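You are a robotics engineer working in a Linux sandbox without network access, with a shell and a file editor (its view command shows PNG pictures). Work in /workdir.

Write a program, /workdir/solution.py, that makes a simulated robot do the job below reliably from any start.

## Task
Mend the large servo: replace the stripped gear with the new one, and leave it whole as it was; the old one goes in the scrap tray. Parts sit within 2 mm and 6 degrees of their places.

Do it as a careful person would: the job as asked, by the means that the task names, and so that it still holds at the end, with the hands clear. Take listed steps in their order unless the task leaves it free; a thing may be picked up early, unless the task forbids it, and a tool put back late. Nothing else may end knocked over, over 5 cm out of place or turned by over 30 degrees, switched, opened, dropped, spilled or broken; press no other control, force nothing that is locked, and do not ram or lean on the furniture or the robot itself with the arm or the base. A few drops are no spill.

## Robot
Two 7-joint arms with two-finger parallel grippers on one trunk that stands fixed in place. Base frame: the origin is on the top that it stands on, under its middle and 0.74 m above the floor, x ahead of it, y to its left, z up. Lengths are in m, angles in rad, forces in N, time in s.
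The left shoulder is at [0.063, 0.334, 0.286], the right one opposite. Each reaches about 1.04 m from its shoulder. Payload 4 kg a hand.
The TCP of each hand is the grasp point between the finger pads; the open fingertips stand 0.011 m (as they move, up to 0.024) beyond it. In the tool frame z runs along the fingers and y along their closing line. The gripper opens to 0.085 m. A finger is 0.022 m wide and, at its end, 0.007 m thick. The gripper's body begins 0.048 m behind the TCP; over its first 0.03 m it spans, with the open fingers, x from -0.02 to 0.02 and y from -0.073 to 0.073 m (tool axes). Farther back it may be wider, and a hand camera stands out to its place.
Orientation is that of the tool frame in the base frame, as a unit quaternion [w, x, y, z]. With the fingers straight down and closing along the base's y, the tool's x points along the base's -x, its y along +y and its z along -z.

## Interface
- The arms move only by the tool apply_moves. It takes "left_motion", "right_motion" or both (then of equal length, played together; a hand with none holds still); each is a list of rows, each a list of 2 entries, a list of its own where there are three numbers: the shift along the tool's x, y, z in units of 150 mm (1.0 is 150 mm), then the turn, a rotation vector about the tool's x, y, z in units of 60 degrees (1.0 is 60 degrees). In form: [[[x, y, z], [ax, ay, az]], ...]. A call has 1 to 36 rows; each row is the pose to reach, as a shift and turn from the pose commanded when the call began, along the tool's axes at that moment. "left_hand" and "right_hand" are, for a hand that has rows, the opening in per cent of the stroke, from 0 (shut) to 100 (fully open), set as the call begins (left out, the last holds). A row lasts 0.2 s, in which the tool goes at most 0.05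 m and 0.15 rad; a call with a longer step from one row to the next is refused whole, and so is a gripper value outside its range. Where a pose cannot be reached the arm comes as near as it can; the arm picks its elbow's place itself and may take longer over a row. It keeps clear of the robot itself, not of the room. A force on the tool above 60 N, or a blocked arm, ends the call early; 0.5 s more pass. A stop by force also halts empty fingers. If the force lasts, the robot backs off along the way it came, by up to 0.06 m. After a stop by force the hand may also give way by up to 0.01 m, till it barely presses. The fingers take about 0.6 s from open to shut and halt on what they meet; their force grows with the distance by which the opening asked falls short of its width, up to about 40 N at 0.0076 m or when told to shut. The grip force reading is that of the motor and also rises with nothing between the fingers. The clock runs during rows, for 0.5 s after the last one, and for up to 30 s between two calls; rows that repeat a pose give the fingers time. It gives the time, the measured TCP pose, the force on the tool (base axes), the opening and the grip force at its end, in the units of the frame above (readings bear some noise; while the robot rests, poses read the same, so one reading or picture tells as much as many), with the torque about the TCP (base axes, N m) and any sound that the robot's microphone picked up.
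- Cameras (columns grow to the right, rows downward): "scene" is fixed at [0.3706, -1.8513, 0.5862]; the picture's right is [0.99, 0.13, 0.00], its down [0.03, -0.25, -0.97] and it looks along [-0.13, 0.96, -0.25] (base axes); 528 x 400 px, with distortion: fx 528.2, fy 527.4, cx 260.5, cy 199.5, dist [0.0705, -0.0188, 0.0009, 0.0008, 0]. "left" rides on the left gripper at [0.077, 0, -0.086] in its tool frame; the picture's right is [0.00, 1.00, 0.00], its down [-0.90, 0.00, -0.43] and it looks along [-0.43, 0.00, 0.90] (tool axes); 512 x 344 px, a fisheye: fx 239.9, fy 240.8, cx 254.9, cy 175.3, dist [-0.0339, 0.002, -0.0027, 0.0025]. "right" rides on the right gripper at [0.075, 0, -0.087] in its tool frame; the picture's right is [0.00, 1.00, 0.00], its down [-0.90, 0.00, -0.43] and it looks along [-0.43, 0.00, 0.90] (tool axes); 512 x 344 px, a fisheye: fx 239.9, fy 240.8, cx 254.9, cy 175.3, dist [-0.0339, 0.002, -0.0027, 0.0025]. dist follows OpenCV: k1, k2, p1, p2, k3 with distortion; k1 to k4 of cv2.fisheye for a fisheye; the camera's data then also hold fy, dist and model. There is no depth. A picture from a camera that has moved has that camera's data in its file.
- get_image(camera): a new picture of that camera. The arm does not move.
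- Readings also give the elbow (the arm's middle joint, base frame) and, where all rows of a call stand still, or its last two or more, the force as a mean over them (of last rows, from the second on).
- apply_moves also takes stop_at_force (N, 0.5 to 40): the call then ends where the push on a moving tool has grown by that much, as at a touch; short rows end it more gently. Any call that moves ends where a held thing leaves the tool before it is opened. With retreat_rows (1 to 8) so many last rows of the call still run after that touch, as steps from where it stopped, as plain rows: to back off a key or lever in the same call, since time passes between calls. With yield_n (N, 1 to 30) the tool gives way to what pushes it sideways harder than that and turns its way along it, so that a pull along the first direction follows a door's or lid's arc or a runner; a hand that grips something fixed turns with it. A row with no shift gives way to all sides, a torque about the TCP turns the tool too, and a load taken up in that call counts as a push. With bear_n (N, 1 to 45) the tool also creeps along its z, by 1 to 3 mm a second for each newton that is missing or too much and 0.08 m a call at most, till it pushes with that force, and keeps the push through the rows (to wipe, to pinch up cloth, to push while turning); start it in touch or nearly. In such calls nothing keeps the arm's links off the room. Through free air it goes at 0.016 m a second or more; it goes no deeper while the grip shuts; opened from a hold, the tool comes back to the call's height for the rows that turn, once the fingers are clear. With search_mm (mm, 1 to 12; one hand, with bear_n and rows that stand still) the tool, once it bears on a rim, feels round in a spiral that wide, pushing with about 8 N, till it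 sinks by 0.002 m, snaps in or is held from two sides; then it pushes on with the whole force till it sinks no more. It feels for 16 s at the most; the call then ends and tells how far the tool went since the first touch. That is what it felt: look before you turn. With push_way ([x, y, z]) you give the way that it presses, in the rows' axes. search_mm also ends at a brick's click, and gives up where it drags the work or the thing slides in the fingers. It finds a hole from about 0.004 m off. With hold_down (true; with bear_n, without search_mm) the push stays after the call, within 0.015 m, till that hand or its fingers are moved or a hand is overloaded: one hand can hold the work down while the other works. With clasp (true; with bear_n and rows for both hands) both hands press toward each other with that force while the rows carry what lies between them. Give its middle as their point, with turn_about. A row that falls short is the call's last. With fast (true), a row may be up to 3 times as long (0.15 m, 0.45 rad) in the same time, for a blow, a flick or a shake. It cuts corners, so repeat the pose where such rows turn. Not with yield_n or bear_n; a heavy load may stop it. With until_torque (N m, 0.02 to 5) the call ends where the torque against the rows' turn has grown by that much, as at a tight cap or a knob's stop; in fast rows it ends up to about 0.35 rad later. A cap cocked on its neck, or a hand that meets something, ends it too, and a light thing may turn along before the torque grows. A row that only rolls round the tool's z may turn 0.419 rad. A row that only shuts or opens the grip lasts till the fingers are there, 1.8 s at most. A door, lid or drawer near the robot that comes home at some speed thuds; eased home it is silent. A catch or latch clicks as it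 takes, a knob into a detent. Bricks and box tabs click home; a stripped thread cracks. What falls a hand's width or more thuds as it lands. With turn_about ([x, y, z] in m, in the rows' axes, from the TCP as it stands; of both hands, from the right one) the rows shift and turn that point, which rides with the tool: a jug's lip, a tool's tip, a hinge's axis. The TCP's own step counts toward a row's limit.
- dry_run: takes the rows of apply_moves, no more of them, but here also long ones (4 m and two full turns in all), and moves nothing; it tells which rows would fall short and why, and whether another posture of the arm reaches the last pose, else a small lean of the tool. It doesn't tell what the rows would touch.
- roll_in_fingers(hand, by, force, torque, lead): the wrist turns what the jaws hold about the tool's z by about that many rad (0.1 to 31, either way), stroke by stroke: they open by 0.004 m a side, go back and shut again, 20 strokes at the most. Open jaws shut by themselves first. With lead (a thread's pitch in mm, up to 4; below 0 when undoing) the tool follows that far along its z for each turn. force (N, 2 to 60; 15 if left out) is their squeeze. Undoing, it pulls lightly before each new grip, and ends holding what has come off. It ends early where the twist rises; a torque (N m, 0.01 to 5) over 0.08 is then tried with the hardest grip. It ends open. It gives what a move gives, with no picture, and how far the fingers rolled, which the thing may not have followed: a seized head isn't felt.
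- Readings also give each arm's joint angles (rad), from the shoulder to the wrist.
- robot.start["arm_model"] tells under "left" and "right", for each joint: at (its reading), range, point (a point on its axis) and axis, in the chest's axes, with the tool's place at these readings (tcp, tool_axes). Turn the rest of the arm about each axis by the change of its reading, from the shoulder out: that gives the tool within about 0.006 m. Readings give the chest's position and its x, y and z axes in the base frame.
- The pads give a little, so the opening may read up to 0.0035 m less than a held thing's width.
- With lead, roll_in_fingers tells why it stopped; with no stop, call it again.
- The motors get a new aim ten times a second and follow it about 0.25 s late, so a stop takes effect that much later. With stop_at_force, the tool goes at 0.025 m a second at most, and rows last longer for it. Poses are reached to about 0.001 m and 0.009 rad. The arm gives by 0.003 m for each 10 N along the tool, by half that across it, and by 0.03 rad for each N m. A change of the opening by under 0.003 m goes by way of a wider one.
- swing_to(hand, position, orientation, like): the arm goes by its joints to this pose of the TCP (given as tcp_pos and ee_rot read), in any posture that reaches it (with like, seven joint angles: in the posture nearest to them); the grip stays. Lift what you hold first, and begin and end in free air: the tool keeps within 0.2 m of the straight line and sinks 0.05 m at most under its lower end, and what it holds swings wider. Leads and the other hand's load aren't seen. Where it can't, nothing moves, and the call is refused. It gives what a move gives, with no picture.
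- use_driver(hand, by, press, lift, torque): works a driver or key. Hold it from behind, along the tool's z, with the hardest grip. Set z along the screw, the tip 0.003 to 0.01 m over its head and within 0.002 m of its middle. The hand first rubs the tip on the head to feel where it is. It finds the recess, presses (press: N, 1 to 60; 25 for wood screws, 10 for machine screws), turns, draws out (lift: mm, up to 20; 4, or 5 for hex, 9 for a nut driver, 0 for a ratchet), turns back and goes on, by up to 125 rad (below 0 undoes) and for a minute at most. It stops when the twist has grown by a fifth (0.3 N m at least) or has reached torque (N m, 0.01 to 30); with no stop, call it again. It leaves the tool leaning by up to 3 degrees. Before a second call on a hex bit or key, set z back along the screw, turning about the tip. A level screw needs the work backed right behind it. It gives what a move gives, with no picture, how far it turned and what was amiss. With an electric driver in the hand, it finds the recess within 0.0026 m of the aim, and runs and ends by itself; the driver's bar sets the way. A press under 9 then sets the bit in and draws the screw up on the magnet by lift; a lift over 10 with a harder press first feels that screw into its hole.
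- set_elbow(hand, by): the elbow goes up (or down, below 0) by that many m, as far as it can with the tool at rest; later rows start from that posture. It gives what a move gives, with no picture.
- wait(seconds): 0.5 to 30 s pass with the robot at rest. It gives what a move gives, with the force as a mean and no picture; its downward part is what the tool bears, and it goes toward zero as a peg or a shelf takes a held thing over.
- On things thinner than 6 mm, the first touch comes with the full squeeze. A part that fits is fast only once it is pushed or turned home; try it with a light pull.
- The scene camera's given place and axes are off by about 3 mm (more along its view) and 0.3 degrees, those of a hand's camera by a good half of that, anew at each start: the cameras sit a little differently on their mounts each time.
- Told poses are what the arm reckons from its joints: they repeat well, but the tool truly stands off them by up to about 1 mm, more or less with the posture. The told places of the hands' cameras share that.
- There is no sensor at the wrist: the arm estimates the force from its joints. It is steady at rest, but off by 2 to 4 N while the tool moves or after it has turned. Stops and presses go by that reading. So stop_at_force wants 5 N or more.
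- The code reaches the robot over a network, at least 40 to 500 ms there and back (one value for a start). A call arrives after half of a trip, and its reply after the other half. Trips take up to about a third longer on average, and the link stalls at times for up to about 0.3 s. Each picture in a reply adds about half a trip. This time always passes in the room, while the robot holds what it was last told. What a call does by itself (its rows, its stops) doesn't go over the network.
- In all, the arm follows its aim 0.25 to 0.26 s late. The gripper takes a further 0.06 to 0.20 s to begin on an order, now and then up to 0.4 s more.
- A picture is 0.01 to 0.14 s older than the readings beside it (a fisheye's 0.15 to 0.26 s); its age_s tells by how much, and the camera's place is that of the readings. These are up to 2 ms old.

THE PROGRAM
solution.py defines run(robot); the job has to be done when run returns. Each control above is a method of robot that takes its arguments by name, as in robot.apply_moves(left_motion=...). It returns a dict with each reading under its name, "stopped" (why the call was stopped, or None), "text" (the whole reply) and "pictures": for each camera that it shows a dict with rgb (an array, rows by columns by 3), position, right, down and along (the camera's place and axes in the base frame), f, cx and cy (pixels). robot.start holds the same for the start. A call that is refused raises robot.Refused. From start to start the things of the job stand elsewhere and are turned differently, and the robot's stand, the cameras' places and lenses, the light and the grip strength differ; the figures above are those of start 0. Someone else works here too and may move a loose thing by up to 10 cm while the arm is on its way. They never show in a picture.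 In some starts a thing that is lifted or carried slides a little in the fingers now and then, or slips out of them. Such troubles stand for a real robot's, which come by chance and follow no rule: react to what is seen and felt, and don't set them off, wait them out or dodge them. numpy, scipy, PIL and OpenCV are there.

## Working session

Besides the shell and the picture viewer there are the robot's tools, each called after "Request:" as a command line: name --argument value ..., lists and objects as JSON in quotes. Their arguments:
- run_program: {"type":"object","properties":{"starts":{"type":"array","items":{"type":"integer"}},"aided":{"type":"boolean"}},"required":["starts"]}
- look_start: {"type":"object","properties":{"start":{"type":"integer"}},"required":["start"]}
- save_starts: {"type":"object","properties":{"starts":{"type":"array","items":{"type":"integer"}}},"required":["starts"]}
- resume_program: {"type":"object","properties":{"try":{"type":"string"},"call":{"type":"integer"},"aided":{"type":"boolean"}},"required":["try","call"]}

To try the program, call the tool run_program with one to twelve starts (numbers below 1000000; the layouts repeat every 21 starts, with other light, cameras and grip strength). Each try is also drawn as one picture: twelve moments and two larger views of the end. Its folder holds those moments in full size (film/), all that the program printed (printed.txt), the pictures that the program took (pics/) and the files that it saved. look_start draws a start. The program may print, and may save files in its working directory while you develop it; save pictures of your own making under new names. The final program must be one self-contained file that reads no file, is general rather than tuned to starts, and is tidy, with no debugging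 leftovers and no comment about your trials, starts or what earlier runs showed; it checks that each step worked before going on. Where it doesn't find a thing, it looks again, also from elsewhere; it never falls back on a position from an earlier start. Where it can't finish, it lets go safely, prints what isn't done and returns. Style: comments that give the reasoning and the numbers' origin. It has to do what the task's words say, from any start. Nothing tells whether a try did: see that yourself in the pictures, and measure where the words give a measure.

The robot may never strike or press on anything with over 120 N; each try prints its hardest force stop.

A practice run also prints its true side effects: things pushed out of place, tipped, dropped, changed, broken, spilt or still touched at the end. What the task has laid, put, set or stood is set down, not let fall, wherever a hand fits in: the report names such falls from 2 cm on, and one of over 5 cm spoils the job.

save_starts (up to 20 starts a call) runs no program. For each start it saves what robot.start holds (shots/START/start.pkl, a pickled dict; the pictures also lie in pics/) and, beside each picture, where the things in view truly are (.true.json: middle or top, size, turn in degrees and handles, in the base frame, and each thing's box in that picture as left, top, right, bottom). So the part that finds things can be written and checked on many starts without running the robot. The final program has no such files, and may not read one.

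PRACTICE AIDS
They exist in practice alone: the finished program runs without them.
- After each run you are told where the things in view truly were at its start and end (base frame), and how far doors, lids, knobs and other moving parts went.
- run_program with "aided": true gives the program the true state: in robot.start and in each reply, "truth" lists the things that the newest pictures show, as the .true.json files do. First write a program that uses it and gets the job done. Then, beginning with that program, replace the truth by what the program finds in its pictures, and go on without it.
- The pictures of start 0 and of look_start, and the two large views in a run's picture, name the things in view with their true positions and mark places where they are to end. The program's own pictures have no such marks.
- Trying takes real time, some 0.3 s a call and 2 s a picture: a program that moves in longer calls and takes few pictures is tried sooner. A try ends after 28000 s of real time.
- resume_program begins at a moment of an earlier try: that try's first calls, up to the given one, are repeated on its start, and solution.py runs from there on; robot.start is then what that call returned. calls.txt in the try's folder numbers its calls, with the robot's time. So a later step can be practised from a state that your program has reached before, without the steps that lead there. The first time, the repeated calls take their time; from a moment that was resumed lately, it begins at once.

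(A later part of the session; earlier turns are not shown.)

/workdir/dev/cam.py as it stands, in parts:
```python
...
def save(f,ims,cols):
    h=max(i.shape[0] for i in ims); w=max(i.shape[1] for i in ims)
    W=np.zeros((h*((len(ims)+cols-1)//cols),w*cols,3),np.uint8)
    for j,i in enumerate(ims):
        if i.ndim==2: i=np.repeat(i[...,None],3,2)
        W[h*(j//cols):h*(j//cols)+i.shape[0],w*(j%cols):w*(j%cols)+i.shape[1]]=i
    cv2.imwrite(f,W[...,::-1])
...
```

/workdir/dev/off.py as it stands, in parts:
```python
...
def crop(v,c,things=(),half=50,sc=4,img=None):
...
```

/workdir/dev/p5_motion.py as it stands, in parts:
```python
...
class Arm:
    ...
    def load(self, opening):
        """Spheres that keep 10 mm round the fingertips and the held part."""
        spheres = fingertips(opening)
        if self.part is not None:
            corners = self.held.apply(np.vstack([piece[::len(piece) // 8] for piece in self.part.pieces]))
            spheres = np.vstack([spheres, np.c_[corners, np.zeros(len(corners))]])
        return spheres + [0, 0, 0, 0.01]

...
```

Request:
run_program --starts '[6312,6313,6314,6315,6316,6317,6318,6319,6320,6321,6323,6324]'

```text
start 6312: the program ran to its end; ended at 385 s after 216 calls; force stops 0; side effects: none; picture: runs/036_start6312/film.png
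truly, at the start (base frame, m): new gear middle [0.056, 0.134, 0.014], turned 162.0 degrees; gear cover middle [0.127, 0.08, 0.062], turned -90.0 degrees; drive wheel middle [0.127, 0.064, 0.086], turned -90.0 degrees; scrap top [0.144, -0.131, 0.004], turned -71.0 degrees; leaflet middle [0.366, 0.165, 0.133], turned -82.0 degrees; trackball ball middle [0.261, -0.119, 0.025], turned 173.0 degrees; small dish middle [0.261, -0.119, 0.011], turned -91.0 degrees; scrap tray middle [0.144, -0.131, 0.012], turned -71.0 degrees; small dish middle [0.177, 0.47, 0.011], turned -90.0 degrees; position card middle [0.416, -0.385, 0.124], turned -90.0 degrees; puzzle piece middle [0.167, 0.568, 0.009], turned 179.0 degrees
truly, at the end (base frame, m): gear cover middle [0.127, 0.08, 0.062], turned -91.0 degrees; drive wheel middle [0.127, 0.064, 0.086], turned -90.0 degrees; stripped gear middle [0.143, -0.132, 0.012], turned -119.0 degrees; scrap top [0.144, -0.131, 0.004], turned -71.0 degrees; position card middle [0.416, -0.385, 0.124], turned -90.0 degrees; puzzle piece middle [0.167, 0.665, 0.009], turned -88.0 degrees; puzzle piece middle [0.167, 0.568, 0.009], turned 179.0 degrees; puzzle piece middle [0.027, 0.665, 0.009], turned -93.0 degrees; puzzle piece middle [0.027, 0.568, 0.009], turned -1.0 degrees; small dish middle [0.177, 0.47, 0.011], turned -90.0 degrees; puzzle piece middle [0.027, 0.471, 0.009], turned -177.0 degrees
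The servo is mended, and the stripped gear lies in the scrap tray.

start 6313: the program ran to its end; ended at 335 s after 199 calls; force stops 0; side effects: none; picture: runs/036_start6313/film.png
truly, at the start (base frame, m): new gear middle [0.045, 0.107, 0.008], turned 153.0 degrees; gear cover middle [0.177, 0.03, 0.062], turned -90.0 degrees; drive wheel middle [0.177, 0.014, 0.086], turned -90.0 degrees; scrap top [0.167, -0.166, 0.004], turned -88.0 degrees; leaflet middle [0.468, 0.121, 0.133], turned -73.0 degrees; trackball ball middle [0.321, -0.179, 0.025], turned 170.0 degrees; small dish middle [0.321, -0.179, 0.011], turned -93.0 degrees; position card middle [0.466, -0.435, 0.124], turned -90.0 degrees; scrap tray middle [0.167, -0.166, 0.012], turned -88.0 degrees; small dish middle [0.227, 0.42, 0.011], turned -90.0 degrees
truly, at the end (base frame, m): gear cover middle [0.177, 0.03, 0.062], turned -90.0 degrees; drive wheel middle [0.177, 0.015, 0.086], turned -91.0 degrees; stripped gear middle [0.167, -0.166, 0.012], turned -120.0 degrees; scrap top [0.167, -0.166, 0.004], turned -88.0 degrees; position card middle [0.466, -0.435, 0.124], turned -90.0 degrees; puzzle piece middle [0.217, 0.615, 0.009], turned -88.0 degrees; puzzle piece middle [0.077, 0.615, 0.009], turned -93.0 degrees; puzzle piece middle [0.217, 0.518, 0.009], turned 179.0 degrees; puzzle piece middle [0.077, 0.518, 0.009], turned -1.0 degrees; puzzle piece middle [0.077, 0.421, 0.009], turned -177.0 degrees; small dish middle [0.227, 0.42, 0.011], turned -90.0 degrees; trackball ball middle [0.321, -0.179, 0.025], turned 170.0 degrees
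Trying again: the gear cover is no longer where it was.
The servo is mended, and the stripped gear lies in the scrap tray.

start 6314: the program ran to its end; ended at 347 s after 215 calls; force stops 0; side effects: none; picture: runs/036_start6314/film.png
truly, at the start (base frame, m): new gear middle [0.087, 0.057, 0.008], turned -173.0 degrees; gear cover middle [0.177, 0.03, 0.062], turned -90.0 degrees; drive wheel middle [0.177, 0.014, 0.086], turned -90.0 degrees; scrap top [0.091, -0.123, 0.004], turned -94.0 degrees; leaflet middle [0.472, 0.001, 0.133], turned -88.0 degrees; position card middle [0.466, -0.435, 0.124], turned -90.0 degrees; gear holder middle [0.189, 0.208, 0.011], turned -90.0 degrees; trackball ball middle [0.182, -0.254, 0.025], turned -161.0 degrees; small dish middle [0.182, -0.254, 0.011], turned -64.0 degrees; small dish middle [0.227, 0.42, 0.011], turned -90.0 degrees
truly, at the end (base frame, m): gear cover middle [0.177, 0.03, 0.062], turned -90.0 degrees; drive wheel middle [0.177, 0.014, 0.086], turned -92.0 degrees; stripped gear middle [0.091, -0.124, 0.012], turned -120.0 degrees; scrap top [0.091, -0.123, 0.004], turned -94.0 degrees; position card middle [0.466, -0.435, 0.124], turned -90.0 degrees; puzzle piece middle [0.217, 0.615, 0.009], turned -88.0 degrees; puzzle piece middle [0.077, 0.615, 0.009], turned -93.0 degrees; puzzle piece middle [0.217, 0.518, 0.009], turned 179.0 degrees; puzzle piece middle [0.077, 0.518, 0.009], turned -1.0 degrees; puzzle piece middle [0.077, 0.421, 0.009], turned -177.0 degrees; small dish middle [0.227, 0.42, 0.011], turned -90.0 degrees; trackball ball middle [0.182, -0.254, 0.025], turned -161.0 degrees; small dish middle [0.182, -0.254, 0.011], turned -64.0 degrees
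Trying again: the drive wheel is no longer where it was.
The servo is mended, and the stripped gear lies in the scrap tray.

start 6315: the program ran to its end; ended at 396 s after 192 calls; force stops 0; side effects: none; picture: runs/036_start6315/film.png
truly, at the start (base frame, m): new gear middle [0.221, -0.402, 0.008], turned -168.0 degrees; gear cover middle [0.123, -0.23, 0.062], turned 90.0 degrees; drive wheel middle [0.123, -0.214, 0.086], turned 90.0 degrees; scrap top [0.225, -0.061, 0.004], turned 88.0 degrees; puzzle piece middle [0.223, -0.621, 0.009], turned 3.0 degrees; scrap tray middle [0.225, -0.061, 0.012], turned 88.0 degrees
truly, at the end (base frame, m): gear cover middle [0.123, -0.23, 0.062], turned 90.0 degrees; drive wheel middle [0.123, -0.215, 0.086], turned 90.0 degrees; stripped gear middle [0.226, -0.062, 0.012], turned 60.0 degrees; scrap top [0.226, -0.061, 0.004], turned 88.0 degrees; puzzle piece middle [0.223, -0.718, 0.009], turned 179.0 degrees; puzzle piece middle [0.083, -0.718, 0.009], turned -1.0 degrees; puzzle piece middle [0.223, -0.621, 0.009], turned 3.0 degrees; small dish middle [0.073, -0.62, 0.011], turned 90.0 degrees; puzzle piece middle [0.223, -0.815, 0.009], turned 87.0 degrees; puzzle piece middle [0.083, -0.815, 0.009], turned 92.0 degrees
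The servo is mended, and the stripped gear lies in the scrap tray.

start 6316: the program ran to its end; ended at 813 s after 545 calls; force stops 0; side effects: none; picture: runs/036_start6316/film.png
truly, at the start (base frame, m): new gear middle [0.167, 0.16, 0.008], turned 30.0 degrees; gear cover middle [0.127, 0.03, 0.062], turned -90.0 degrees; drive wheel middle [0.127, 0.014, 0.086], turned -90.0 degrees; scrap top [0.122, -0.209, 0.004], turned -81.0 degrees; leaflet middle [0.424, 0.043, 0.133], turned -85.0 degrees; position card middle [0.416, -0.435, 0.124], turned -90.0 degrees; trackball ball middle [0.25, -0.225, 0.025], turned -173.0 degrees; small dish middle [0.25, -0.225, 0.011], turned -77.0 degrees; small dish middle [0.177, 0.42, 0.011], turned -90.0 degrees
truly, at the end (base frame, m): new gear middle [0.127, 0.033, 0.06], turned 121.0 degrees; output gear middle [0.127, 0.014, 0.069], turned 83.0 degrees; gear cover middle [0.196, 0.05, 0.013], turned -96.0 degrees; drive wheel middle [0.221, -0.02, 0.008], turned -120.0 degrees; stripped gear middle [0.122, -0.21, 0.012], turned 8.0 degrees; scrap top [0.122, -0.209, 0.004], turned -81.0 degrees; position card middle [0.416, -0.435, 0.124], turned -90.0 degrees; puzzle piece middle [0.167, 0.615, 0.009], turned -88.0 degrees; puzzle piece middle [0.027, 0.615, 0.009], turned -93.0 degrees; puzzle piece middle [0.167, 0.518, 0.009], turned 179.0 degrees; puzzle piece middle [0.027, 0.518, 0.009], turned -1.0 degrees; small dish middle [0.177, 0.42, 0.011], turned -90.0 degrees; puzzle piece middle [0.027, 0.421, 0.009], turned -177.0 degrees; trackball ball middle [0.25, -0.225, 0.025], turned -173.0 degrees; small dish middle [0.25, -0.225, 0.011], turned -77.0 degrees
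Trying again: the output gear slipped out of the fingers.
Trying again: the output gear slipped out of the fingers.
Trying again: the gear cover slipped out of the fingers.
Trying again: the fingers met something on their way to the gear cover.
Trying again: the fingers met something on their way to the gear cover.
Trying again: the fingers met something on their way to the gear cover.
Trying again: the fingers met something on their way to the gear cover.
Trying again: the fingers met something on their way to the gear cover.
Trying again: the fingers met something on their way to the gear cover.
Trying again: the fingers met something on their way to the gear cover.
Trying again: the fingers met something on their way to the gear cover.
Trying again: the fingers met something on their way to the gear cover.
Trying again: the fingers met something on their way to the gear cover.
Trying again: the fingers met something on their way to the gear cover.
Not done: fitting the gear cover (the fingers met something on their way to the gear cover).
Not done: fitting the drive wheel.
Not done: pressing all home.
Not done: looking the servo over.
Not done: putting the stripped gear in the tray.

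start 6317: the program ran to its end; ended at 438 s after 214 calls; force stops 0; side effects: none; picture: runs/036_start6317/film.png
truly, at the start (base frame, m): new gear middle [0.094, 0.258, 0.008], turned -14.0 degrees; gear cover middle [0.177, 0.03, 0.062], turned -90.0 degrees; drive wheel middle [0.177, 0.014, 0.086], turned -90.0 degrees; scrap top [0.279, -0.059, 0.004], turned -91.0 degrees; leaflet middle [0.452, 0.073, 0.133], turned -88.0 degrees; scrap tray middle [0.279, -0.059, 0.012], turned -91.0 degrees; trackball ball middle [0.267, -0.24, 0.025], turned 178.0 degrees; small dish middle [0.267, -0.24, 0.011], turned -85.0 degrees; gear holder middle [0.179, 0.249, 0.011], turned -92.0 degrees; small dish middle [0.227, 0.42, 0.011], turned -90.0 degrees; position card middle [0.466, -0.435, 0.124], turned -90.0 degrees
truly, at the end (base frame, m): gear cover middle [0.177, 0.03, 0.062], turned -90.0 degrees; drive wheel middle [0.177, 0.014, 0.086], turned -91.0 degrees; stripped gear middle [0.28, -0.06, 0.012], turned -120.0 degrees; scrap top [0.279, -0.059, 0.004], turned -91.0 degrees; position card middle [0.466, -0.435, 0.124], turned -90.0 degrees; puzzle piece middle [0.217, 0.615, 0.009], turned -88.0 degrees; puzzle piece middle [0.077, 0.615, 0.009], turned -93.0 degrees; puzzle piece middle [0.217, 0.518, 0.009], turned 179.0 degrees; puzzle piece middle [0.077, 0.518, 0.009], turned -1.0 degrees; puzzle piece middle [0.077, 0.421, 0.009], turned -177.0 degrees; small dish middle [0.227, 0.42, 0.011], turned -90.0 degrees; small dish middle [0.267, -0.24, 0.011], turned -85.0 degrees
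Trying again: the gear cover slipped out of the fingers.
The servo is mended, and the stripped gear lies in the scrap tray.

start 6318: the program ran to its end; ended at 394 s after 198 calls; force stops 0; side effects: none; picture: runs/036_start6318/film.png
truly, at the start (base frame, m): new gear middle [0.223, 0.136, 0.02], turned 96.0 degrees; gear cover middle [0.177, 0.03, 0.062], turned -90.0 degrees; drive wheel middle [0.177, 0.014, 0.086], turned -90.0 degrees; scrap top [0.077, -0.162, 0.004], turned -83.0 degrees; leaflet middle [0.49, 0.097, 0.133], turned -88.0 degrees; position card middle [0.466, -0.435, 0.124], turned -90.0 degrees; trackball ball middle [0.205, -0.116, 0.025], turned 163.0 degrees; small dish middle [0.205, -0.116, 0.011], turned -100.0 degrees; gear holder middle [0.221, 0.185, 0.011], turned -57.0 degrees; small dish middle [0.227, 0.42, 0.011], turned -90.0 degrees
truly, at the end (base frame, m): new gear middle [0.177, 0.033, 0.06], turned 111.0 degrees; gear cover middle [0.177, 0.03, 0.062], turned -90.0 degrees; drive wheel middle [0.177, 0.015, 0.086], turned -90.0 degrees; stripped gear middle [0.074, -0.141, 0.012], turned -120.0 degrees; scrap top [0.077, -0.162, 0.004], turned -83.0 degrees; position card middle [0.466, -0.435, 0.124], turned -90.0 degrees; puzzle piece middle [0.217, 0.615, 0.009], turned -88.0 degrees; puzzle piece middle [0.077, 0.615, 0.009], turned -93.0 degrees; puzzle piece middle [0.217, 0.518, 0.009], turned 179.0 degrees; puzzle piece middle [0.077, 0.518, 0.009], turned -1.0 degrees; puzzle piece middle [0.077, 0.421, 0.009], turned -177.0 degrees; small dish middle [0.227, 0.42, 0.011], turned -90.0 degrees
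The servo is mended, and the stripped gear lies in the scrap tray.

start 6319: the program ran to its end; ended at 397 s after 192 calls; force stops 0; side effects: none; picture: runs/036_start6319/film.png
truly, at the start (base frame, m): new gear middle [0.252, 0.128, 0.008], turned -12.0 degrees; gear cover middle [0.177, 0.08, 0.062], turned -90.0 degrees; drive wheel middle [0.177, 0.064, 0.086], turned -90.0 degrees; scrap top [0.127, -0.073, 0.004], turned -85.0 degrees; leaflet middle [0.486, 0.084, 0.133], turned -92.0 degrees; small dish middle [0.227, 0.47, 0.011], turned -90.0 degrees; trackball ball middle [0.252, -0.093, 0.025], turned -177.0 degrees; small dish middle [0.252, -0.093, 0.011], turned -80.0 degrees; puzzle piece middle [0.217, 0.568, 0.009], turned 179.0 degrees; scrap tray middle [0.127, -0.073, 0.012], turned -85.0 degrees; puzzle piece middle [0.077, 0.471, 0.009], turned -177.0 degrees; position card middle [0.466, -0.385, 0.124], turned -90.0 degrees; puzzle piece middle [0.217, 0.665, 0.009], turned -88.0 degrees
truly, at the end (base frame, m): new gear middle [0.177, 0.083, 0.06], turned 78.0 degrees; gear cover middle [0.177, 0.08, 0.062], turned -90.0 degrees; drive wheel middle [0.177, 0.064, 0.086], turned -90.0 degrees; stripped gear middle [0.126, -0.072, 0.012], turned -61.0 degrees; scrap top [0.127, -0.073, 0.004], turned -85.0 degrees; position card middle [0.466, -0.385, 0.124], turned -90.0 degrees; puzzle piece middle [0.217, 0.665, 0.009], turned -88.0 degrees; puzzle piece middle [0.077, 0.665, 0.009], turned -93.0 degrees; puzzle piece middle [0.217, 0.568, 0.009], turned 179.0 degrees; puzzle piece middle [0.077, 0.568, 0.009], turned -1.0 degrees; puzzle piece middle [0.077, 0.471, 0.009], turned -177.0 degrees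; small dish middle [0.227, 0.47, 0.011], turned -90.0 degrees
The servo is mended, and the stripped gear lies in the scrap tray.

start 6320: the program ran to its end; ended at 302 s after 183 calls; force stops 0; side effects: none; picture: runs/036_start6320/film.png
truly, at the start (base frame, m): new gear middle [0.123, -0.041, 0.008], turned 69.0 degrees; gear cover middle [0.177, 0.03, 0.062], turned -90.0 degrees; drive wheel middle [0.177, 0.014, 0.086], turned -90.0 degrees; scrap top [0.061, -0.151, 0.004], turned -97.0 degrees; leaflet middle [0.435, 0.141, 0.133], turned -79.0 degrees; position card middle [0.466, -0.435, 0.124], turned -90.0 degrees; trackball ball middle [0.203, -0.267, 0.025], turned 134.0 degrees; small dish middle [0.203, -0.267, 0.011], turned -129.0 degrees; small dish middle [0.227, 0.42, 0.011], turned -90.0 degrees
truly, at the end (base frame, m): new gear middle [0.177, 0.033, 0.06], turned 129.0 degrees; gear cover middle [0.177, 0.03, 0.062], turned -90.0 degrees; drive wheel middle [0.177, 0.015, 0.086], turned -91.0 degrees; stripped gear middle [0.063, -0.131, 0.012], turned -120.0 degrees; scrap top [0.061, -0.151, 0.004], turned -97.0 degrees; position card middle [0.466, -0.435, 0.124], turned -90.0 degrees; puzzle piece middle [0.217, 0.615, 0.009], turned -88.0 degrees; puzzle piece middle [0.077, 0.615, 0.009], turned -93.0 degrees; puzzle piece middle [0.217, 0.518, 0.009], turned 179.0 degrees; puzzle piece middle [0.077, 0.518, 0.009], turned -1.0 degrees; puzzle piece middle [0.077, 0.421, 0.009], turned -177.0 degrees; small dish middle [0.227, 0.42, 0.011], turned -90.0 degrees; trackball ball middle [0.203, -0.267, 0.025], turned 134.0 degrees; small dish middle [0.203, -0.267, 0.011], turned -129.0 degrees
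The servo is mended, and the stripped gear lies in the scrap tray.

start 6321: the program ran to its end; ended at 1040 s after 596 calls; force stops 0; side effects: none; picture: runs/036_start6321/film.png
truly, at the start (base frame, m): new gear middle [0.071, -0.227, 0.012], turned 65.0 degrees; gear cover middle [0.123, -0.23, 0.062], turned 90.0 degrees; drive wheel middle [0.123, -0.214, 0.086], turned 90.0 degrees; scrap top [0.262, -0.112, 0.004], turned 114.0 degrees; puzzle piece middle [0.223, -0.621, 0.009], turned 3.0 degrees; gear holder middle [0.214, -0.41, 0.011], turned 84.0 degrees; scrap tray middle [0.262, -0.112, 0.012], turned 114.0 degrees
truly, at the end (base frame, m): new gear middle [0.123, -0.233, 0.06], turned 140.0 degrees; output gear middle [-0.023, -0.044, 0.009], turned -164.0 degrees; gear cover middle [0.28, -0.298, 0.013], turned 90.0 degrees; drive wheel middle [0.214, -0.239, 0.008], turned 78.0 degrees; stripped gear middle [0.262, -0.112, 0.012], turned 39.0 degrees; scrap top [0.262, -0.112, 0.004], turned 114.0 degrees; puzzle piece middle [0.223, -0.718, 0.009], turned 179.0 degrees; puzzle piece middle [0.083, -0.718, 0.009], turned -1.0 degrees; puzzle piece middle [0.223, -0.621, 0.009], turned 3.0 degrees; small dish middle [0.073, -0.62, 0.011], turned 90.0 degrees; puzzle piece middle [0.223, -0.815, 0.009], turned 87.0 degrees; puzzle piece middle [0.083, -0.815, 0.009], turned 92.0 degrees; gear holder middle [0.214, -0.41, 0.011], turned 84.0 degrees
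Trying again: the drive wheel slipped out of the fingers.
Trying again: the new gear is no longer where it was.
Trying again: neither hand can get at the new gear.
Trying again: neither hand can get at the new gear.
Trying again: neither hand can get at the new gear.
Trying again: the arm fell short of a pose.
Trying again: the arm fell short of a pose.
Trying again: neither hand can get at the new gear.
Trying again: neither hand can get at the new gear.
Trying again: neither hand can get at the new gear.
Trying again: neither hand can get at the new gear.
Trying again: the output gear slipped out of the fingers.
Trying again: neither hand can get at the output gear.
Trying again: neither hand can get at the output gear.
Trying again: neither hand can get at the output gear.
Trying again: neither hand can get at the output gear.
Not done: fitting the output gear (the output gear is nowhere to be seen).
Not done: fitting the gear cover.
Not done: fitting the drive wheel.
Not done: pressing all home.
Not done: looking the servo over.
Not done: putting the stripped gear in the tray.

start 6323: the program ran to its end; ended at 311 s after 197 calls; force stops 0; side effects: none; picture: runs/036_start6323/film.png
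truly, at the start (base frame, m): new gear middle [0.266, 0.554, 0.008], turned -84.0 degrees; gear cover middle [0.173, 0.52, 0.062], turned 90.0 degrees; drive wheel middle [0.173, 0.536, 0.086], turned 90.0 degrees; scrap top [0.093, 0.598, 0.004], turned 62.0 degrees; trackball ball middle [0.099, 0.749, 0.025], turned 16.0 degrees; scrap tray middle [0.093, 0.598, 0.012], turned 62.0 degrees; puzzle piece middle [0.273, 0.032, 0.009], turned 179.0 degrees; small dish middle [0.099, 0.749, 0.011], turned 113.0 degrees; puzzle piece middle [0.273, 0.129, 0.009], turned 3.0 degrees; puzzle piece middle [0.273, -0.065, 0.009], turned 87.0 degrees; puzzle piece middle [0.133, 0.032, 0.009], turned -1.0 degrees; puzzle piece middle [0.133, -0.065, 0.009], turned 92.0 degrees; small dish middle [0.123, 0.13, 0.011], turned 90.0 degrees; leaflet middle [-0.119, 0.442, 0.133], turned 84.0 degrees
truly, at the end (base frame, m): gear cover middle [0.173, 0.52, 0.062], turned 89.0 degrees; drive wheel middle [0.173, 0.536, 0.086], turned 90.0 degrees; stripped gear middle [0.094, 0.598, 0.012], turned 120.0 degrees; scrap top [0.093, 0.598, 0.004], turned 62.0 degrees; trackball ball middle [0.099, 0.749, 0.025], turned 16.0 degrees; small dish middle [0.099, 0.749, 0.011], turned 113.0 degrees; scrap tray middle [0.093, 0.598, 0.012], turned 62.0 degrees; leaflet middle [-0.119, 0.442, 0.133], turned 84.0 degrees; puzzle piece middle [0.273, -0.065, 0.009], turned 87.0 degrees
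Trying again: the output gear is no longer where it was.
The servo is mended, and the stripped gear lies in the scrap tray.

start 6324: the program ran to its end; ended at 420 s after 227 calls; force stops 0; side effects: none; picture: runs/036_start6324/film.png
truly, at the start (base frame, m): new gear middle [0.119, 0.22, 0.02], turned -101.0 degrees; gear cover middle [0.177, 0.03, 0.062], turned -90.0 degrees; drive wheel middle [0.177, 0.014, 0.086], turned -90.0 degrees; scrap top [0.068, -0.151, 0.004], turned -92.0 degrees; leaflet middle [0.461, 0.106, 0.133], turned -91.0 degrees; trackball ball middle [0.246, -0.151, 0.025], turned 167.0 degrees; small dish middle [0.246, -0.151, 0.011], turned -96.0 degrees; small dish middle [0.227, 0.42, 0.011], turned -90.0 degrees; position card middle [0.466, -0.435, 0.124], turned -90.0 degrees; puzzle piece middle [0.217, 0.518, 0.009], turned 179.0 degrees
truly, at the end (base frame, m): new gear middle [0.177, 0.033, 0.06], turned -143.0 degrees; gear cover middle [0.177, 0.03, 0.062], turned -90.0 degrees; drive wheel middle [0.177, 0.014, 0.086], turned -85.0 degrees; stripped gear middle [0.068, -0.15, 0.012], turned -120.0 degrees; scrap top [0.068, -0.151, 0.004], turned -92.0 degrees; position card middle [0.466, -0.435, 0.124], turned -90.0 degrees; puzzle piece middle [0.217, 0.615, 0.009], turned -88.0 degrees; puzzle piece middle [0.077, 0.615, 0.009], turned -93.0 degrees; puzzle piece middle [0.217, 0.518, 0.009], turned 179.0 degrees; puzzle piece middle [0.077, 0.518, 0.009], turned -1.0 degrees; puzzle piece middle [0.077, 0.421, 0.009], turned -177.0 degrees; small dish middle [0.227, 0.42, 0.011], turned -90.0 degrees
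Trying again: the drive wheel slipped out of the fingers.
Trying again: the new gear slipped out of the fingers.
The servo is mended, and the stripped gear lies in the scrap tray.
```

```bash
cd /workdir
cat > dev/pl.py <<'E'
"""pl.py run [from] : list pictures with time and approx TCP"""
import json,glob,sys,numpy as np
r=glob.glob(f'runs/{sys.argv[1]}')[0]; a=int(sys.argv[2]) if len(sys.argv)>2 else 1; z=int(sys.argv[3]) if len(sys.argv)>3 else 9999
G=[l.split() for l in open(r+'/calls.txt') if 'get_image' in l]
fs=[f for f in sorted(glob.glob(r+'/pics/*.json')) if 'true' not in f and '/000_' not in f]
for f,g in zip(fs,G):
    n=f.split('/')[-1]
    if not a<=int(n[:3])<=z: continue
    c=json.load(open(f)); al,dn=np.array(c['along']),np.array(c['down']); X=-.43*al-.9*dn; Z=.9*al-.43*dn
    p=c['position']-.076*X+.087*Z
    print(f"{n[:5]} {float(g[1]):.0f}s ({p[0]*1e3:.0f},{p[1]*1e3:.0f},{p[2]*1e3:.0f}) y{np.degrees(np.arctan2(X[1],X[0])):.0f} l{np.degrees(np.arccos(min(1,-Z[2]/np.linalg.norm(Z)))):.0f}",end='; ')
print()
E
cat > dev/pm.py <<'E'
"""pm.py run out x y z half n... : crops round a point"""
import sys,glob,json,numpy as np
from PIL import Image, ImageDraw
def proj(c,p):
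    v=np.array([c['right'],c['down'],c['along']])@(np.array(p)-c['position']); a=np.hypot(*v[:2]); t=np.arctan2(a,v[2])
    s=t*np.polyval(np.r_[c['dist'][::-1],1],t*t)/a
    return c['cx']+c['f']*v[0]*s, c['cy']+c['fy']*v[1]*s, np.linalg.norm(v)
r=glob.glob(f'runs/{sys.argv[1]}')[0]; p=[float(x) for x in sys.argv[3:6]]; half=float(sys.argv[6]); ns=sys.argv[7:]
w,h=(300,300) if half else (384,258); W=Image.new('RGB',(min(4,len(ns))*w,((len(ns)+3)//4)*h))
for i,n in enumerate(ns):
    f=glob.glob(f'{r}/pics/{int(n):03d}_*.png')[0]; im=Image.open(f)
    if half:
        u,v,d=proj(json.load(open(f[:-3]+'json')),p); k=240*half/d; im=im.crop((int(u-k),int(v-k),int(u+k),int(v+k)))
    im=im.resize((w,h),Image.LANCZOS); ImageDraw.Draw(im).text((3,3),n,fill='yellow'); W.paste(im,((i%4)*w,(i//4)*h))
W.save(sys.argv[2])
E
python3 dev/pl.py 036_start6316 300; echo; python3 dev/pl.py 036_start6321 190
```

```text
312_r 426s (120,160,155) y30 l0; 315_r 428s (124,159,96) y30 l0; 319_r 433s (125,161,95) y-60 l0; 325_r 443s (126,159,95) y150 l0; 330_r 448s (121,159,93) y157 l0; 343_r 469s (241,90,82) y90 l10; 353_r 483s (125,29,141) y30 l0; 357_r 488s (126,29,141) y150 l0; 361_r 493s (126,30,141) y-150 l0; 366_r 502s (197,58,82) y84 l10; 373_r 510s (195,47,156) y90 l0; 376_r 512s (190,49,95) y150 l0; 380_r 517s (189,49,96) y30 l0; 384_r 523s (189,50,95) y-60 l0; 389_r 532s (197,69,81) y85 l20; 396_r 540s (195,47,155) y90 l0; 400_r 544s (195,49,96) y150 l0; 404_r 549s (194,49,96) y30 l0; 409_r 554s (194,50,96) y-60 l0; 413_r 564s (197,80,81) y85 l20; 420_r 571s (195,47,155) y90 l0; 424_r 575s (196,49,96) y150 l0; 428_r 580s (194,49,96) y30 l0; 432_r 584s (194,50,95) y-60 l0; 436_r 594s (197,69,81) y85 l20; 443_r 601s (195,47,155) y90 l0; 446_r 604s (195,49,95) y150 l0; 450_r 609s (194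,49,95) y30 l0; 453_r 613s (194,50,95) y-60 l0; 458_r 622s (196,70,82) y85 l10; 465_r 629s (194,47,155) y90 l0; 468_r 632s (190,50,95) y150 l0; 472_r 637s (189,49,95) y30 l0; 475_r 641s (189,50,95) y-60 l0; 480_r 651s (195,58,82) y85 l10; 487_r 658s (194,47,156) y90 l0; 490_r 661s (189,49,95) y150 l0; 494_r 666s (189,49,95) y30 l0; 498_r 671s (189,50,95) y-60 l0; 503_r 684s (197,80,81) y85 l20; 511_r 691s (194,46,155) y90 l0; 514_r 694s (195,49,95) y150 l0; 518_r 699s (194,49,95) y30 l0; 521_r 703s (194,50,95) y-60 l0; 525_r 713s (197,80,81) y85 l20; 532_r 720s (194,46,155) y90 l0; 536_r 723s (190,49,95) y150 l0; 540_r 728s (189,49,95) y30 l0; 544_r 733s (189,50,95) y-60 l0; 548_r 744s (197,70,82) y85 l10; 555_r 751s (194,47,156) y90 l0; 558_r 754s (190,49,95) y150 l0; 562_r 759s (189,49,95) y30 l0; 566_r 763s (189,50,96) y-60 l0; 570_r 772s (197,80,81) y85 l20; 577_r 779s (194,47,155) y90 l0; 580_r 782s (189,49,95) y150 l0; 584_r 787s (188,49,96) y30 l0; 587_r 791s (189,50,95) y-60 l0; 591_r 801s (196,70,83) y85 l10; 

193_l 282s (38,-189,137) y30 l14; 197_l 288s (35,-198,197) y30 l14; 202_l 298s (86,-192,122) y-120 l14; 207_l 304s (91,-217,93) y120 l14; 210_l 308s (164,-270,84) y-180 l35; 213_l 317s (89,-212,197) y120 l14; 217_l 320s (90,-212,93) y120 l14; 221_l 326s (85,-187,122) y-120 l14; 231_l 340s (37,-197,197) y-150 l14; 234_l 343s (86,-192,122) y-120 l14; 238_l 349s (91,-218,93) y120 l14; 243_l 356s (148,-209,84) y-150 l34; 246_l 366s (88,-212,197) y120 l15; 249_l 368s (91,-213,93) y120 l14; 253_l 374s (86,-187,121) y-120 l14; 258_l 381s (84,-202,136) y-60 l15; 261_l 389s (60,-203,153) y-30 l15; 264_l 394s (91,-192,122) y-120 l14; 270_l 401s (82,-193,204) y120 l14; 273_l 406s (158,-270,176) y180 l34; 276_l 414s (87,-212,197) y120 l15; 279_l 416s (91,-213,93) y120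 l15; 284_l 423s (86,-187,121) y-120 l14; 288_l 431s (-25,-228,301) y-30 l15; 291_l 436s (50,-196,197) y-30 l15; 296_l 443s (91,-192,121) y-120 l14; 301_l 450s (81,-193,205) y120 l14; 304_l 453s (-19,-233,301) y150 l15; 314_r 477s (48,-232,72) y112 l42; 333_l 516s (142,-89,84) y-76 l10; 350_l 546s (60,-120,93) y-14 l0; 359_l 561s (134,-198,143) y60 l14; 362_l 565s (71,-186,145) y-30 l0; 367_l 573s (89,-155,145) y-150 l0; 371_l 575s (90,-154,156) y-150 l0; 374_l 578s (155,5,96) y-180 l0; 378_l 584s (111,-23,137) y-60 l14; 381_l 589s (102,-72,137) y-150 l14; 385_l 594s (100,-180,156) y-180 l0; 388_l 598s (36,-95,141) y-120 l0; 392_l 604s (9,-122,96) y30 l0; 399_l 616s (19,-86,205) y150 l14; 402_l 623s (44,-91,156) y-120 l0; 405_l 625s (31,-90,141) y-120 l0; 408_l 629s (49,-101,122) y150 l15; 412_l 635s (40,-76,94) y-90 l14; 416_l 641s (23,-83,156) y-120 l0; 419_l 643s (31,-90,141) y-120 l0; 422_l 647s (49,-101,122) y150 l14; 426_l 654s (46,-48,137) y-60 l14; 429_l 661s (-2,-109,156) y30 l0; 432_l 666s (-9,-83,137) y-60 l14; 435_l 670s (11,-115,211) y-150 l0; 440_l 677s (7,-126,137) y0 l14; 443_l 683s (-7,-77,153) y-60 l14; 446_l 685s (-9,-88,138) y-60 l14; 449_l 690s (10,-122,96) y30 l0; 454_l 700s (9,-130,137) y-180 l14; 458_l 710s (164,34,96) y0 l0; 463_l 716s (226,0,96) y-120 l0; 468_l 726s (165,34,96) y60 l0; 471_l 731s (189,64,96) y90 l0; 475_l 737s (154,125,96) y-30 l0; 479_l 743s (86,125,141) y-150 l0; 484_l 752s (-49,-101,201) y-150 l0; 488_l 759s (10,85,156) y-60 l0; 491_l 763s (288,165,96) y0 l0; 494_l 767s (279,165,96) y-90 l0; 497_l 771s (329,165,94) y-180 l14; 501_l 780s (251,-345,95) y-180 l0; 506_l 789s (209,-335,94) y30 l14; 510_l 792s (202,-328,93) y60 l14; 513_l 796s (144,-0,97) y-30 l0; 516_l 801s (216,-18,94) y60 l14; 521_l 810s (206,-35,96) y-120 l0; 524_l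 813s (101,-100,156) y-150 l0; 527_l 816s (100,50,156) y-150 l0; 530_l 818s (131,-51,141) y-150 l0; 533_l 823s (119,-33,206) y-60 l14; 536_l 827s (95,9,141) y30 l0; 553_l 866s (-14,-190,201) y-30 l0; 557_l 870s (-21,-150,204) y-0 l14; 562_l 879s (9,-174,121) y-150 l14; 567_l 886s (-71,-220,310) y-60 l0; 577_r 907s (-199,-629,96) y-180 l0; 581_r 914s (-200,-629,96) y-0 l0; 584_r 919s (-200,-580,93) y-90 l14; 603_l 956s (66,100,95) y-150 l0; 606_l 960s (136,100,95) y150 l0; 610_l 966s (71,92,95) y-60 l0; 614_l 974s (160,-215,155) y-60 l0; 619_l 980s (19,178,153) y-90 l14; 623_l 986s (346,204,96) y180 l0; 627_l 992s (284,170,96) y-60 l0; 632_l 1000s (309,265,95) y30 l0; 637_l 1009s (-55,-117,190) y-120 l14; 642_l 1018s (-35,-211,302) y0 l15; 649_l 1030s (-73,-151,311) y150 l0; 
```

```bash
cd /workdir && python3 dev/pm.py 036_start6316 /tmp/a.png .19 .05 .01 .085 366 373 376 380 384 389 413 458 && python3 dev/pm.py 036_start6321 /tmp/b.png 0 0 0 0 197 314 333 350 359 388 392 399 412 432 440 454 && python3 -c "
from PIL import Image
a,b=Image.open('/tmp/a.png'),Image.open('/tmp/b.png'); a.save('dev/chk_6316.png'); b.save('dev/chk_6321.png')"; python3 dev/pl.py 036_start6321 20 190
```

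```text
022_l 35s (179,-315,259) y-0 l14; 028_l 45s (115,-218,191) y120 l14; 034_l 53s (195,-231,150) y-90 l0; 037_l 58s (185,-232,150) y-180 l0; 044_l 68s (142,-222,148) y30 l14; 048_l 71s (260,-111,145) y30 l0; 053_l 77s (260,-110,145) y-90 l0; 058_l 84s (106,-165,95) y150 l0; 064_l 94s (69,-155,141) y0 l0; 069_l 100s (70,-175,204) y-90 l14; 075_l 110s (123,-216,158) y15 l0; 090_l 132s (219,-240,155) y30 l0; 095_l 136s (215,-241,95) y60 l0; 100_l 142s (214,-240,95) y-60 l0; 103_l 146s (215,-240,95) y-150 l0; 107_l 154s (124,-216,133) y-90 l20; 124_l 182s (124,-216,145) y15 l0; 139_l 206s (124,-234,136) y75 l10; 147_l 218s (263,-113,88) y45 l10; 154_l 229s (263,-113,126) y30 l0; 158_l 233s (263,-112,126) y-60 l0; 161_l 238s (70,-203,85) y13 l23; 164_l 241s (93,-219,153) y30 l14; 168_l 244s (38,-194,137) y30 l14; 172_l 251s (91,-192,122) y-120 l14; 178_l 260s (90,-208,137) y120 l14; 181_l 266s (88,-211,197) y120 l14; 184_l 269s (95,-213,93) y120 l14; 189_l 275s (91,-186,122) y-120 l14; 
```

View /workdir/dev/chk_6316.png

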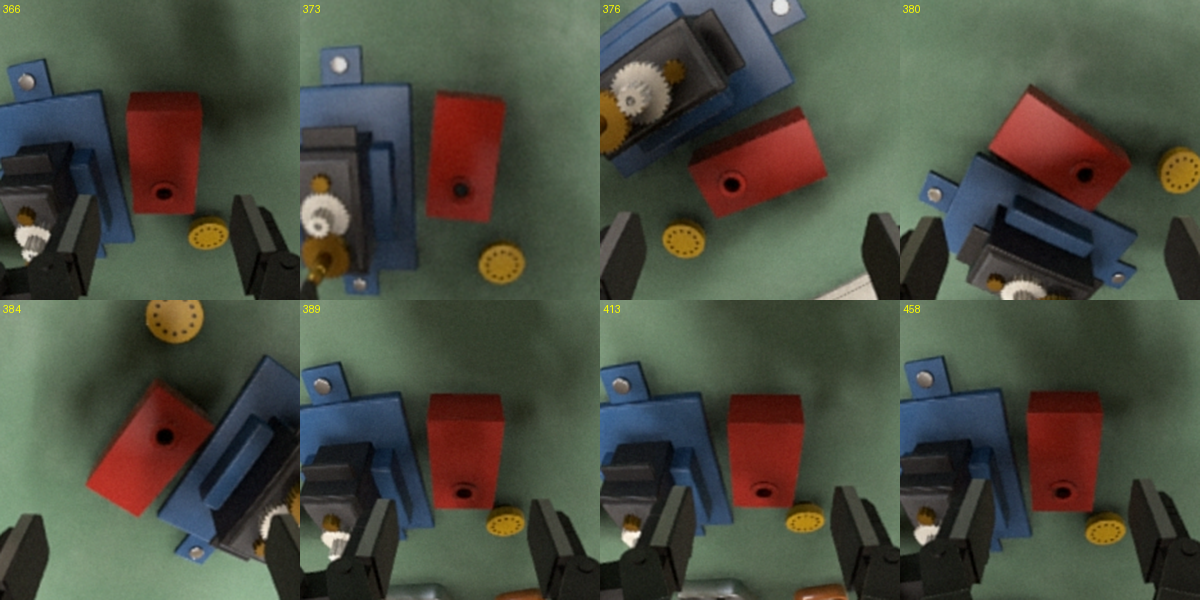

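View /workdir/dev/chk_6321.png

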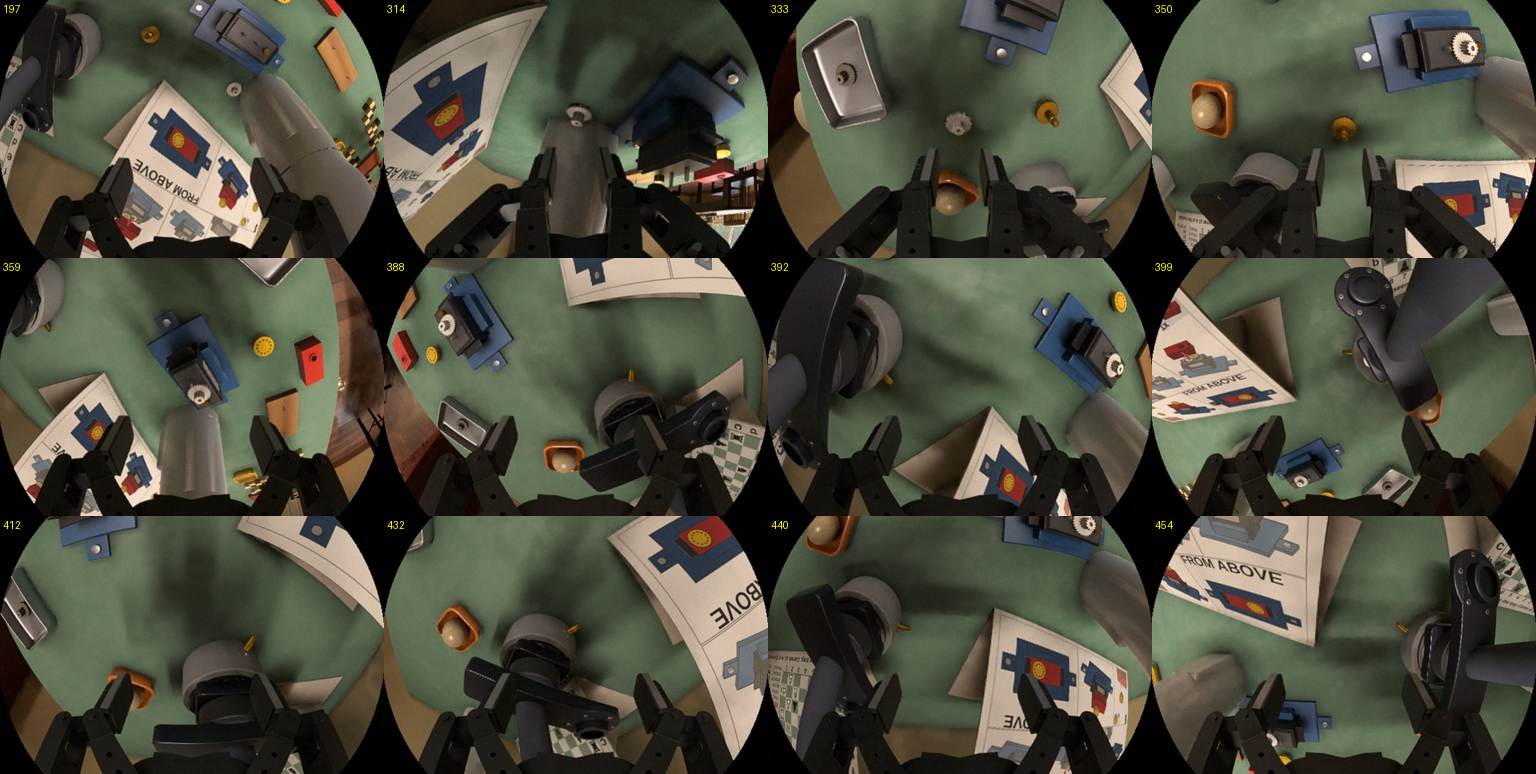

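```bash
cd /workdir
sed -n 1,175p dev/p3_vision.py; cat dev/x_drop.py
```

```text
# ======================================================================
# Seeing
# ======================================================================

# The green bench top in a picture in which white things come out grey. Each picture is
# scaled to this, which takes out the light's strength and the camera's colour cast.
BENCH_COLOUR = np.array([93.0, 118.0, 96.0], np.float32)


def ramp(value, zero, one):
    return np.clip((value - zero) / (one - zero), 0, 1)


def sample(image, pixels):
    """The image at these (..., 2) pixel places; 0 outside it."""
    grid = pixels.reshape(len(pixels), -1, 2).astype(np.float32)
    values = cv2.remap(image, grid, None, cv2.INTER_LINEAR)
    return values.reshape(pixels.shape[:-1] + image.shape[2:])


def disc(radius):
    """A round kernel with this radius in cells."""
    span = np.arange(-int(np.ceil(radius)), int(np.ceil(radius)) + 1)
    return (np.hypot(*np.meshgrid(span, span)) <= radius).astype(np.uint8)


def blot(image, pixels):
    cv2.fillConvexPoly(image, cv2.convexHull(np.round(pixels).astype(np.int32)), 0)


class View:
    """A hand camera's picture. mount is the correction of that camera's place, in the tool frame."""

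    def __init__(self, picture, tool, opening, mount, bare_points, pillars):
        self.picture, self.tool, self.mount = picture, tool, mount
        self.axes = np.array([picture["right"], picture["down"], picture["along"]], float)
        rgb = cv2.GaussianBlur(picture["rgb"].astype(np.float32), (0, 0), 0.7)
        self.seen = self._unhidden(opening, pillars)
        pixels = self.project(bare_points)
        bench = sample(rgb, pixels)[sample(self.seen, pixels) > 0.99] + 1
        if len(bench) > 20:
            # Some of these points are hidden behind things, and are less green for it.
            green = np.log(bench) @ [-0.5, 1, -0.5]
            rgb *= BENCH_COLOUR / np.median(bench[green > np.percentile(green, 80) - 0.08], axis=0)
        self.bright = rgb.mean(2) / BENCH_COLOUR.mean()
        # Ratios of the channels don't change in a shadow; the 6 keeps the grain of dark pixels down.
        red, green, blue = cv2.split(np.log(rgb + 6))
        self.red_green, self.green_blue = red - green, green - blue
        self._likeness = {}

    @property
    def position(self):
        return self.picture["position"] + self.tool.R @ self.mount

    def scale(self, point):
        """Pixels to a metre there."""
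        return self.picture["f"] / np.linalg.norm(point - self.position)

    def project(self, points):
        x, y, z = np.moveaxis((points - self.position) @ self.axes.T, -1, 0)
        aside = np.hypot(x, y) + 1e-9
        angle = np.minimum(np.arctan2(aside, z), 1.5)
        scale = angle * np.polyval(np.r_[self.picture["dist"][::-1], 1], angle ** 2) / aside
        return np.stack([self.picture["cx"] + self.picture["f"] * x * scale,
                         self.picture["cy"] + self.picture["fy"] * y * scale], -1)

    def _unhidden(self, opening, pillars):
        """1 where the picture shows the room: inside the lens's circle, and beside the fingers
        and the pillars (the trunk and the arms' feet, which are as grey as a gear)."""
        rows, columns = self.picture["rgb"].shape[:2]
        seen = np.zeros((rows, columns), np.float32)
        cv2.circle(seen, (round(self.picture["cx"]), round(self.picture["cy"])), columns // 2 - 6, 1, -1)
        half, tip = opening / 2, finger_reach(opening)
        pad = list(itertools.product((-0.011, 0.011), (half, half + 0.007), (tip - 0.001, tip - 0.04)))
        back = list(itertools.product((-0.008, 0.008), (half, half + 0.016), (tip - 0.006, tip - 0.04)))
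        links = [(x, y, z) for x in (-0.021, 0.021) for y, z in
                 ((half, tip - 0.04), (half + 0.034, tip - 0.046), (0.075, -0.06), (0.004, -0.07))]
        palm = list(itertools.product((-0.021, 0.021), (0, 0.04), (-0.046, -0.075)))
        for corners, side in itertools.product((pad, back, links, palm), (-1, 1)):
            blot(seen, self.project(self.tool.apply(np.multiply(corners, [1, side, 1]))))
        for a, b, radius in pillars:
            for centre in np.linspace(a, b, 2 + int(1.5 * np.linalg.norm(np.subtract(a, b)) / radius)):
                sight = unit(centre - self.position)
                if sight @ self.axes[2] > 0.2:
                    blot(seen, self.project(Pose(centre, turn(tip_over(sight))).apply(cylinder(2 * radius, 0, 0))))
        return cv2.erode(seen, disc(1))

    def past(self, things, level):
        """This view, less what these things hide of anything that lies at this height."""
        view = copy.copy(self)
        view.seen = self.seen.copy()
        for thing in things:
            for corners in map(thing.pose.apply, thing.pieces):
                if corners[:, 2].max() > level and (unit(corners - self.position) @ self.axes[2]).min() > 0.1:
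                    corners[:, 2] = np.maximum(corners[:, 2], level)
                    blot(view.seen, self.project(corners + 0.002 * unit(corners - corners.mean(0))))
        return view

    def likeness(self, colour):
        """From 0 to 1, how much each pixel looks like this colour. Each ramp lies halfway
        between the readings of that material and of the ones it has to be told from."""
        if colour not in self._likeness:
            rg, gb = self.red_green, self.green_blue
            green, warm = (gb - rg) / 2, rg + gb
            if colour == "bench":
                like = ramp(green, 0.08, 0.15) * ramp(np.abs(warm), 0.4, 0.3) * ramp(self.bright, 0.1, 0.2)
            elif colour == "steel":
                like = ramp(green, 0.16, 0.06) * ramp(warm, 0.55, 0.3) * ramp(warm, -0.45, -0.22)
            elif colour == "plain":     # the white and the grey plastic
                like = (ramp(green, 0.17, 0.09) * ramp(warm, 0.55, 0.35) * ramp(warm, -0.25, -0.08)
                        * ramp(self.bright, 0.1, 0.25))
            elif colour == "red":
                like = ramp(rg, 0.2, 0.6) * ramp(gb - 0.5 * rg, 0.25, 0.0)
            elif colour == "blue":
                like = ramp(warm, -0.25, -0.45) * ramp(gb, 0.0, -0.15)
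            else:   # the yellow plastic and the brass differ only in brightness
                like = ramp(gb, 0.35, 0.8) * ramp(rg - 0.5 * gb, 0.15, -0.05) * ramp(rg, -0.1, 0.05)
            self._likeness[colour] = like.astype(np.float32)
        return self._likeness[colour]

    def outline(self, thing, pose):
        """Points on the thing (base frame) that lie on its silhouette, about 2 pixels apart,
        their pixels, and the silhouette's outward normals there."""
        hulls = []
        for piece in thing.pieces:
            corners = pose.apply(piece)
            pixels = self.project(corners)
            order = cv2.convexHull(pixels.astype(np.float32), returnPoints=False)[:, 0]
            hulls.append((corners[order], pixels[order]))
        points, onward = [], []
        for corners, pixels in hulls:
            edges = np.roll(corners, -1, 0) - corners
            ends = np.r_[0, np.cumsum(np.linalg.norm(np.roll(pixels, -1, 0) - pixels, axis=1))]
            at = np.interp(np.arange(0.5, ends[-1], 2.0), ends, np.arange(len(ends)))
            edge = at.astype(int)
            here = corners[edge] + (at - edge)[:, None] * edges[edge]
            shown, spots = np.ones(len(here), bool), self.project(here)
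            for _, other in hulls:
                if other is not pixels:
                    outward = unit(np.roll(other, -1, 0) - other) @ [[0, -1], [1, 0]]
                    shown &= (spots @ outward.T - (other * outward).sum(1)).max(1) > 0.7
            points.append(here[shown])
            onward.append(edges[edge][shown])
        points, onward = np.vstack(points), np.vstack(onward)
        pixels = self.project(points)
        return points, pixels, unit(self.project(points + 0.01 * onward) - pixels) @ [[0, -1], [1, 0]]

    def edges(self, thing, pose, reach):
        """Where the thing's colour ends, within reach (m) of its silhouette: the points, how their
        pixels move outward per metre that they move, how far out the edge is, and how clear it is."""
        points, pixels, normals = self.outline(thing, pose)
        if not len(points):
            return points, points, np.zeros(0), np.zeros(0)
        span = np.ceil(reach * self.scale(pose.p)) + 3
        steps = np.arange(-span, span + 0.1, 0.5)
        across = pixels[:, None] + steps[:, None] * normals[:, None]
        drop = -ndimage.gaussian_filter1d(sample(self.likeness(thing.colour), across), 2.0, order=1, mode="nearest")
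        drop *= ndimage.minimum_filter1d(sample(self.seen, across), 5) > 0.99
        best = 1 + np.argmax((drop * (1 - 0.4 * (steps / span) ** 2))[:, 1:-1], axis=1)
        before, peak, after = (drop[np.arange(len(drop)), best + k] for k in (-1, 0, 1))
        out = steps[best] + 0.25 * np.clip((after - before) / np.maximum(2 * peak - before - after, 1e-6), -2, 2)
        # A full step in a picture blurred by a pixel falls by about 0.14 in half a pixel.
        clear = ramp(np.minimum(before, after), 0.03, 0.11) * (sample(self.seen, pixels) > 0.99)
        moves = np.stack([((self.project(points + 1e-4 * axis) - pixels) * normals).sum(1) / 1e-4
                          for axis in np.eye(3)], 1)
        return points, moves, out, clear

    def dot(self, thing, hole, pose, reach):
        """The clearest dot within reach (m) of where a hole should show, given like two edges."""
        def shade(pixels):
            return sample(self.bright, pixels) * (0.4 + 0.6 * sample(self.likeness(thing.colour), pixels))

        x, z, diameter, _ = hole
        point = pose.apply([x, 0, z])
        pixel = self.project(point)
def _test(robot):
    # test build only: let go of the part once per step, somewhere on its way
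    rng=np.random.default_rng(int(abs(robot.start['pictures']['left']['f'])*1e6)%2**31)
    St=dict(armed=False)
    pers=Job.persist; fol=Arm._follow
    def persist(s,step,*p):
        St['armed']=bool(p); return pers(s,step,*p)
    def follow(s,poses,opening=None):
        if St['armed'] and s.part is not None and _sys._getframe(1).f_code.co_name=='travel' and len(poses)>3:
            St['armed']=False
            k=int(np.clip(rng.uniform(-.1,1.1)*(len(poses)-2),0,len(poses)-2))
            if s.part.name=='stripped gear': k//=2
            if k: fol(s,poses[:k])
            part,s.part=s.part,None; log('DROP',part.name,k,len(poses),(s.measured*s.held).p*1000)
            fol(s,poses[k:k+3],s.width+.008); s.part=part
            s.set_fingers(0)
        return fol(s,poses,opening)
    Job.persist=persist; Arm._follow=follow
    _run(robot)
```

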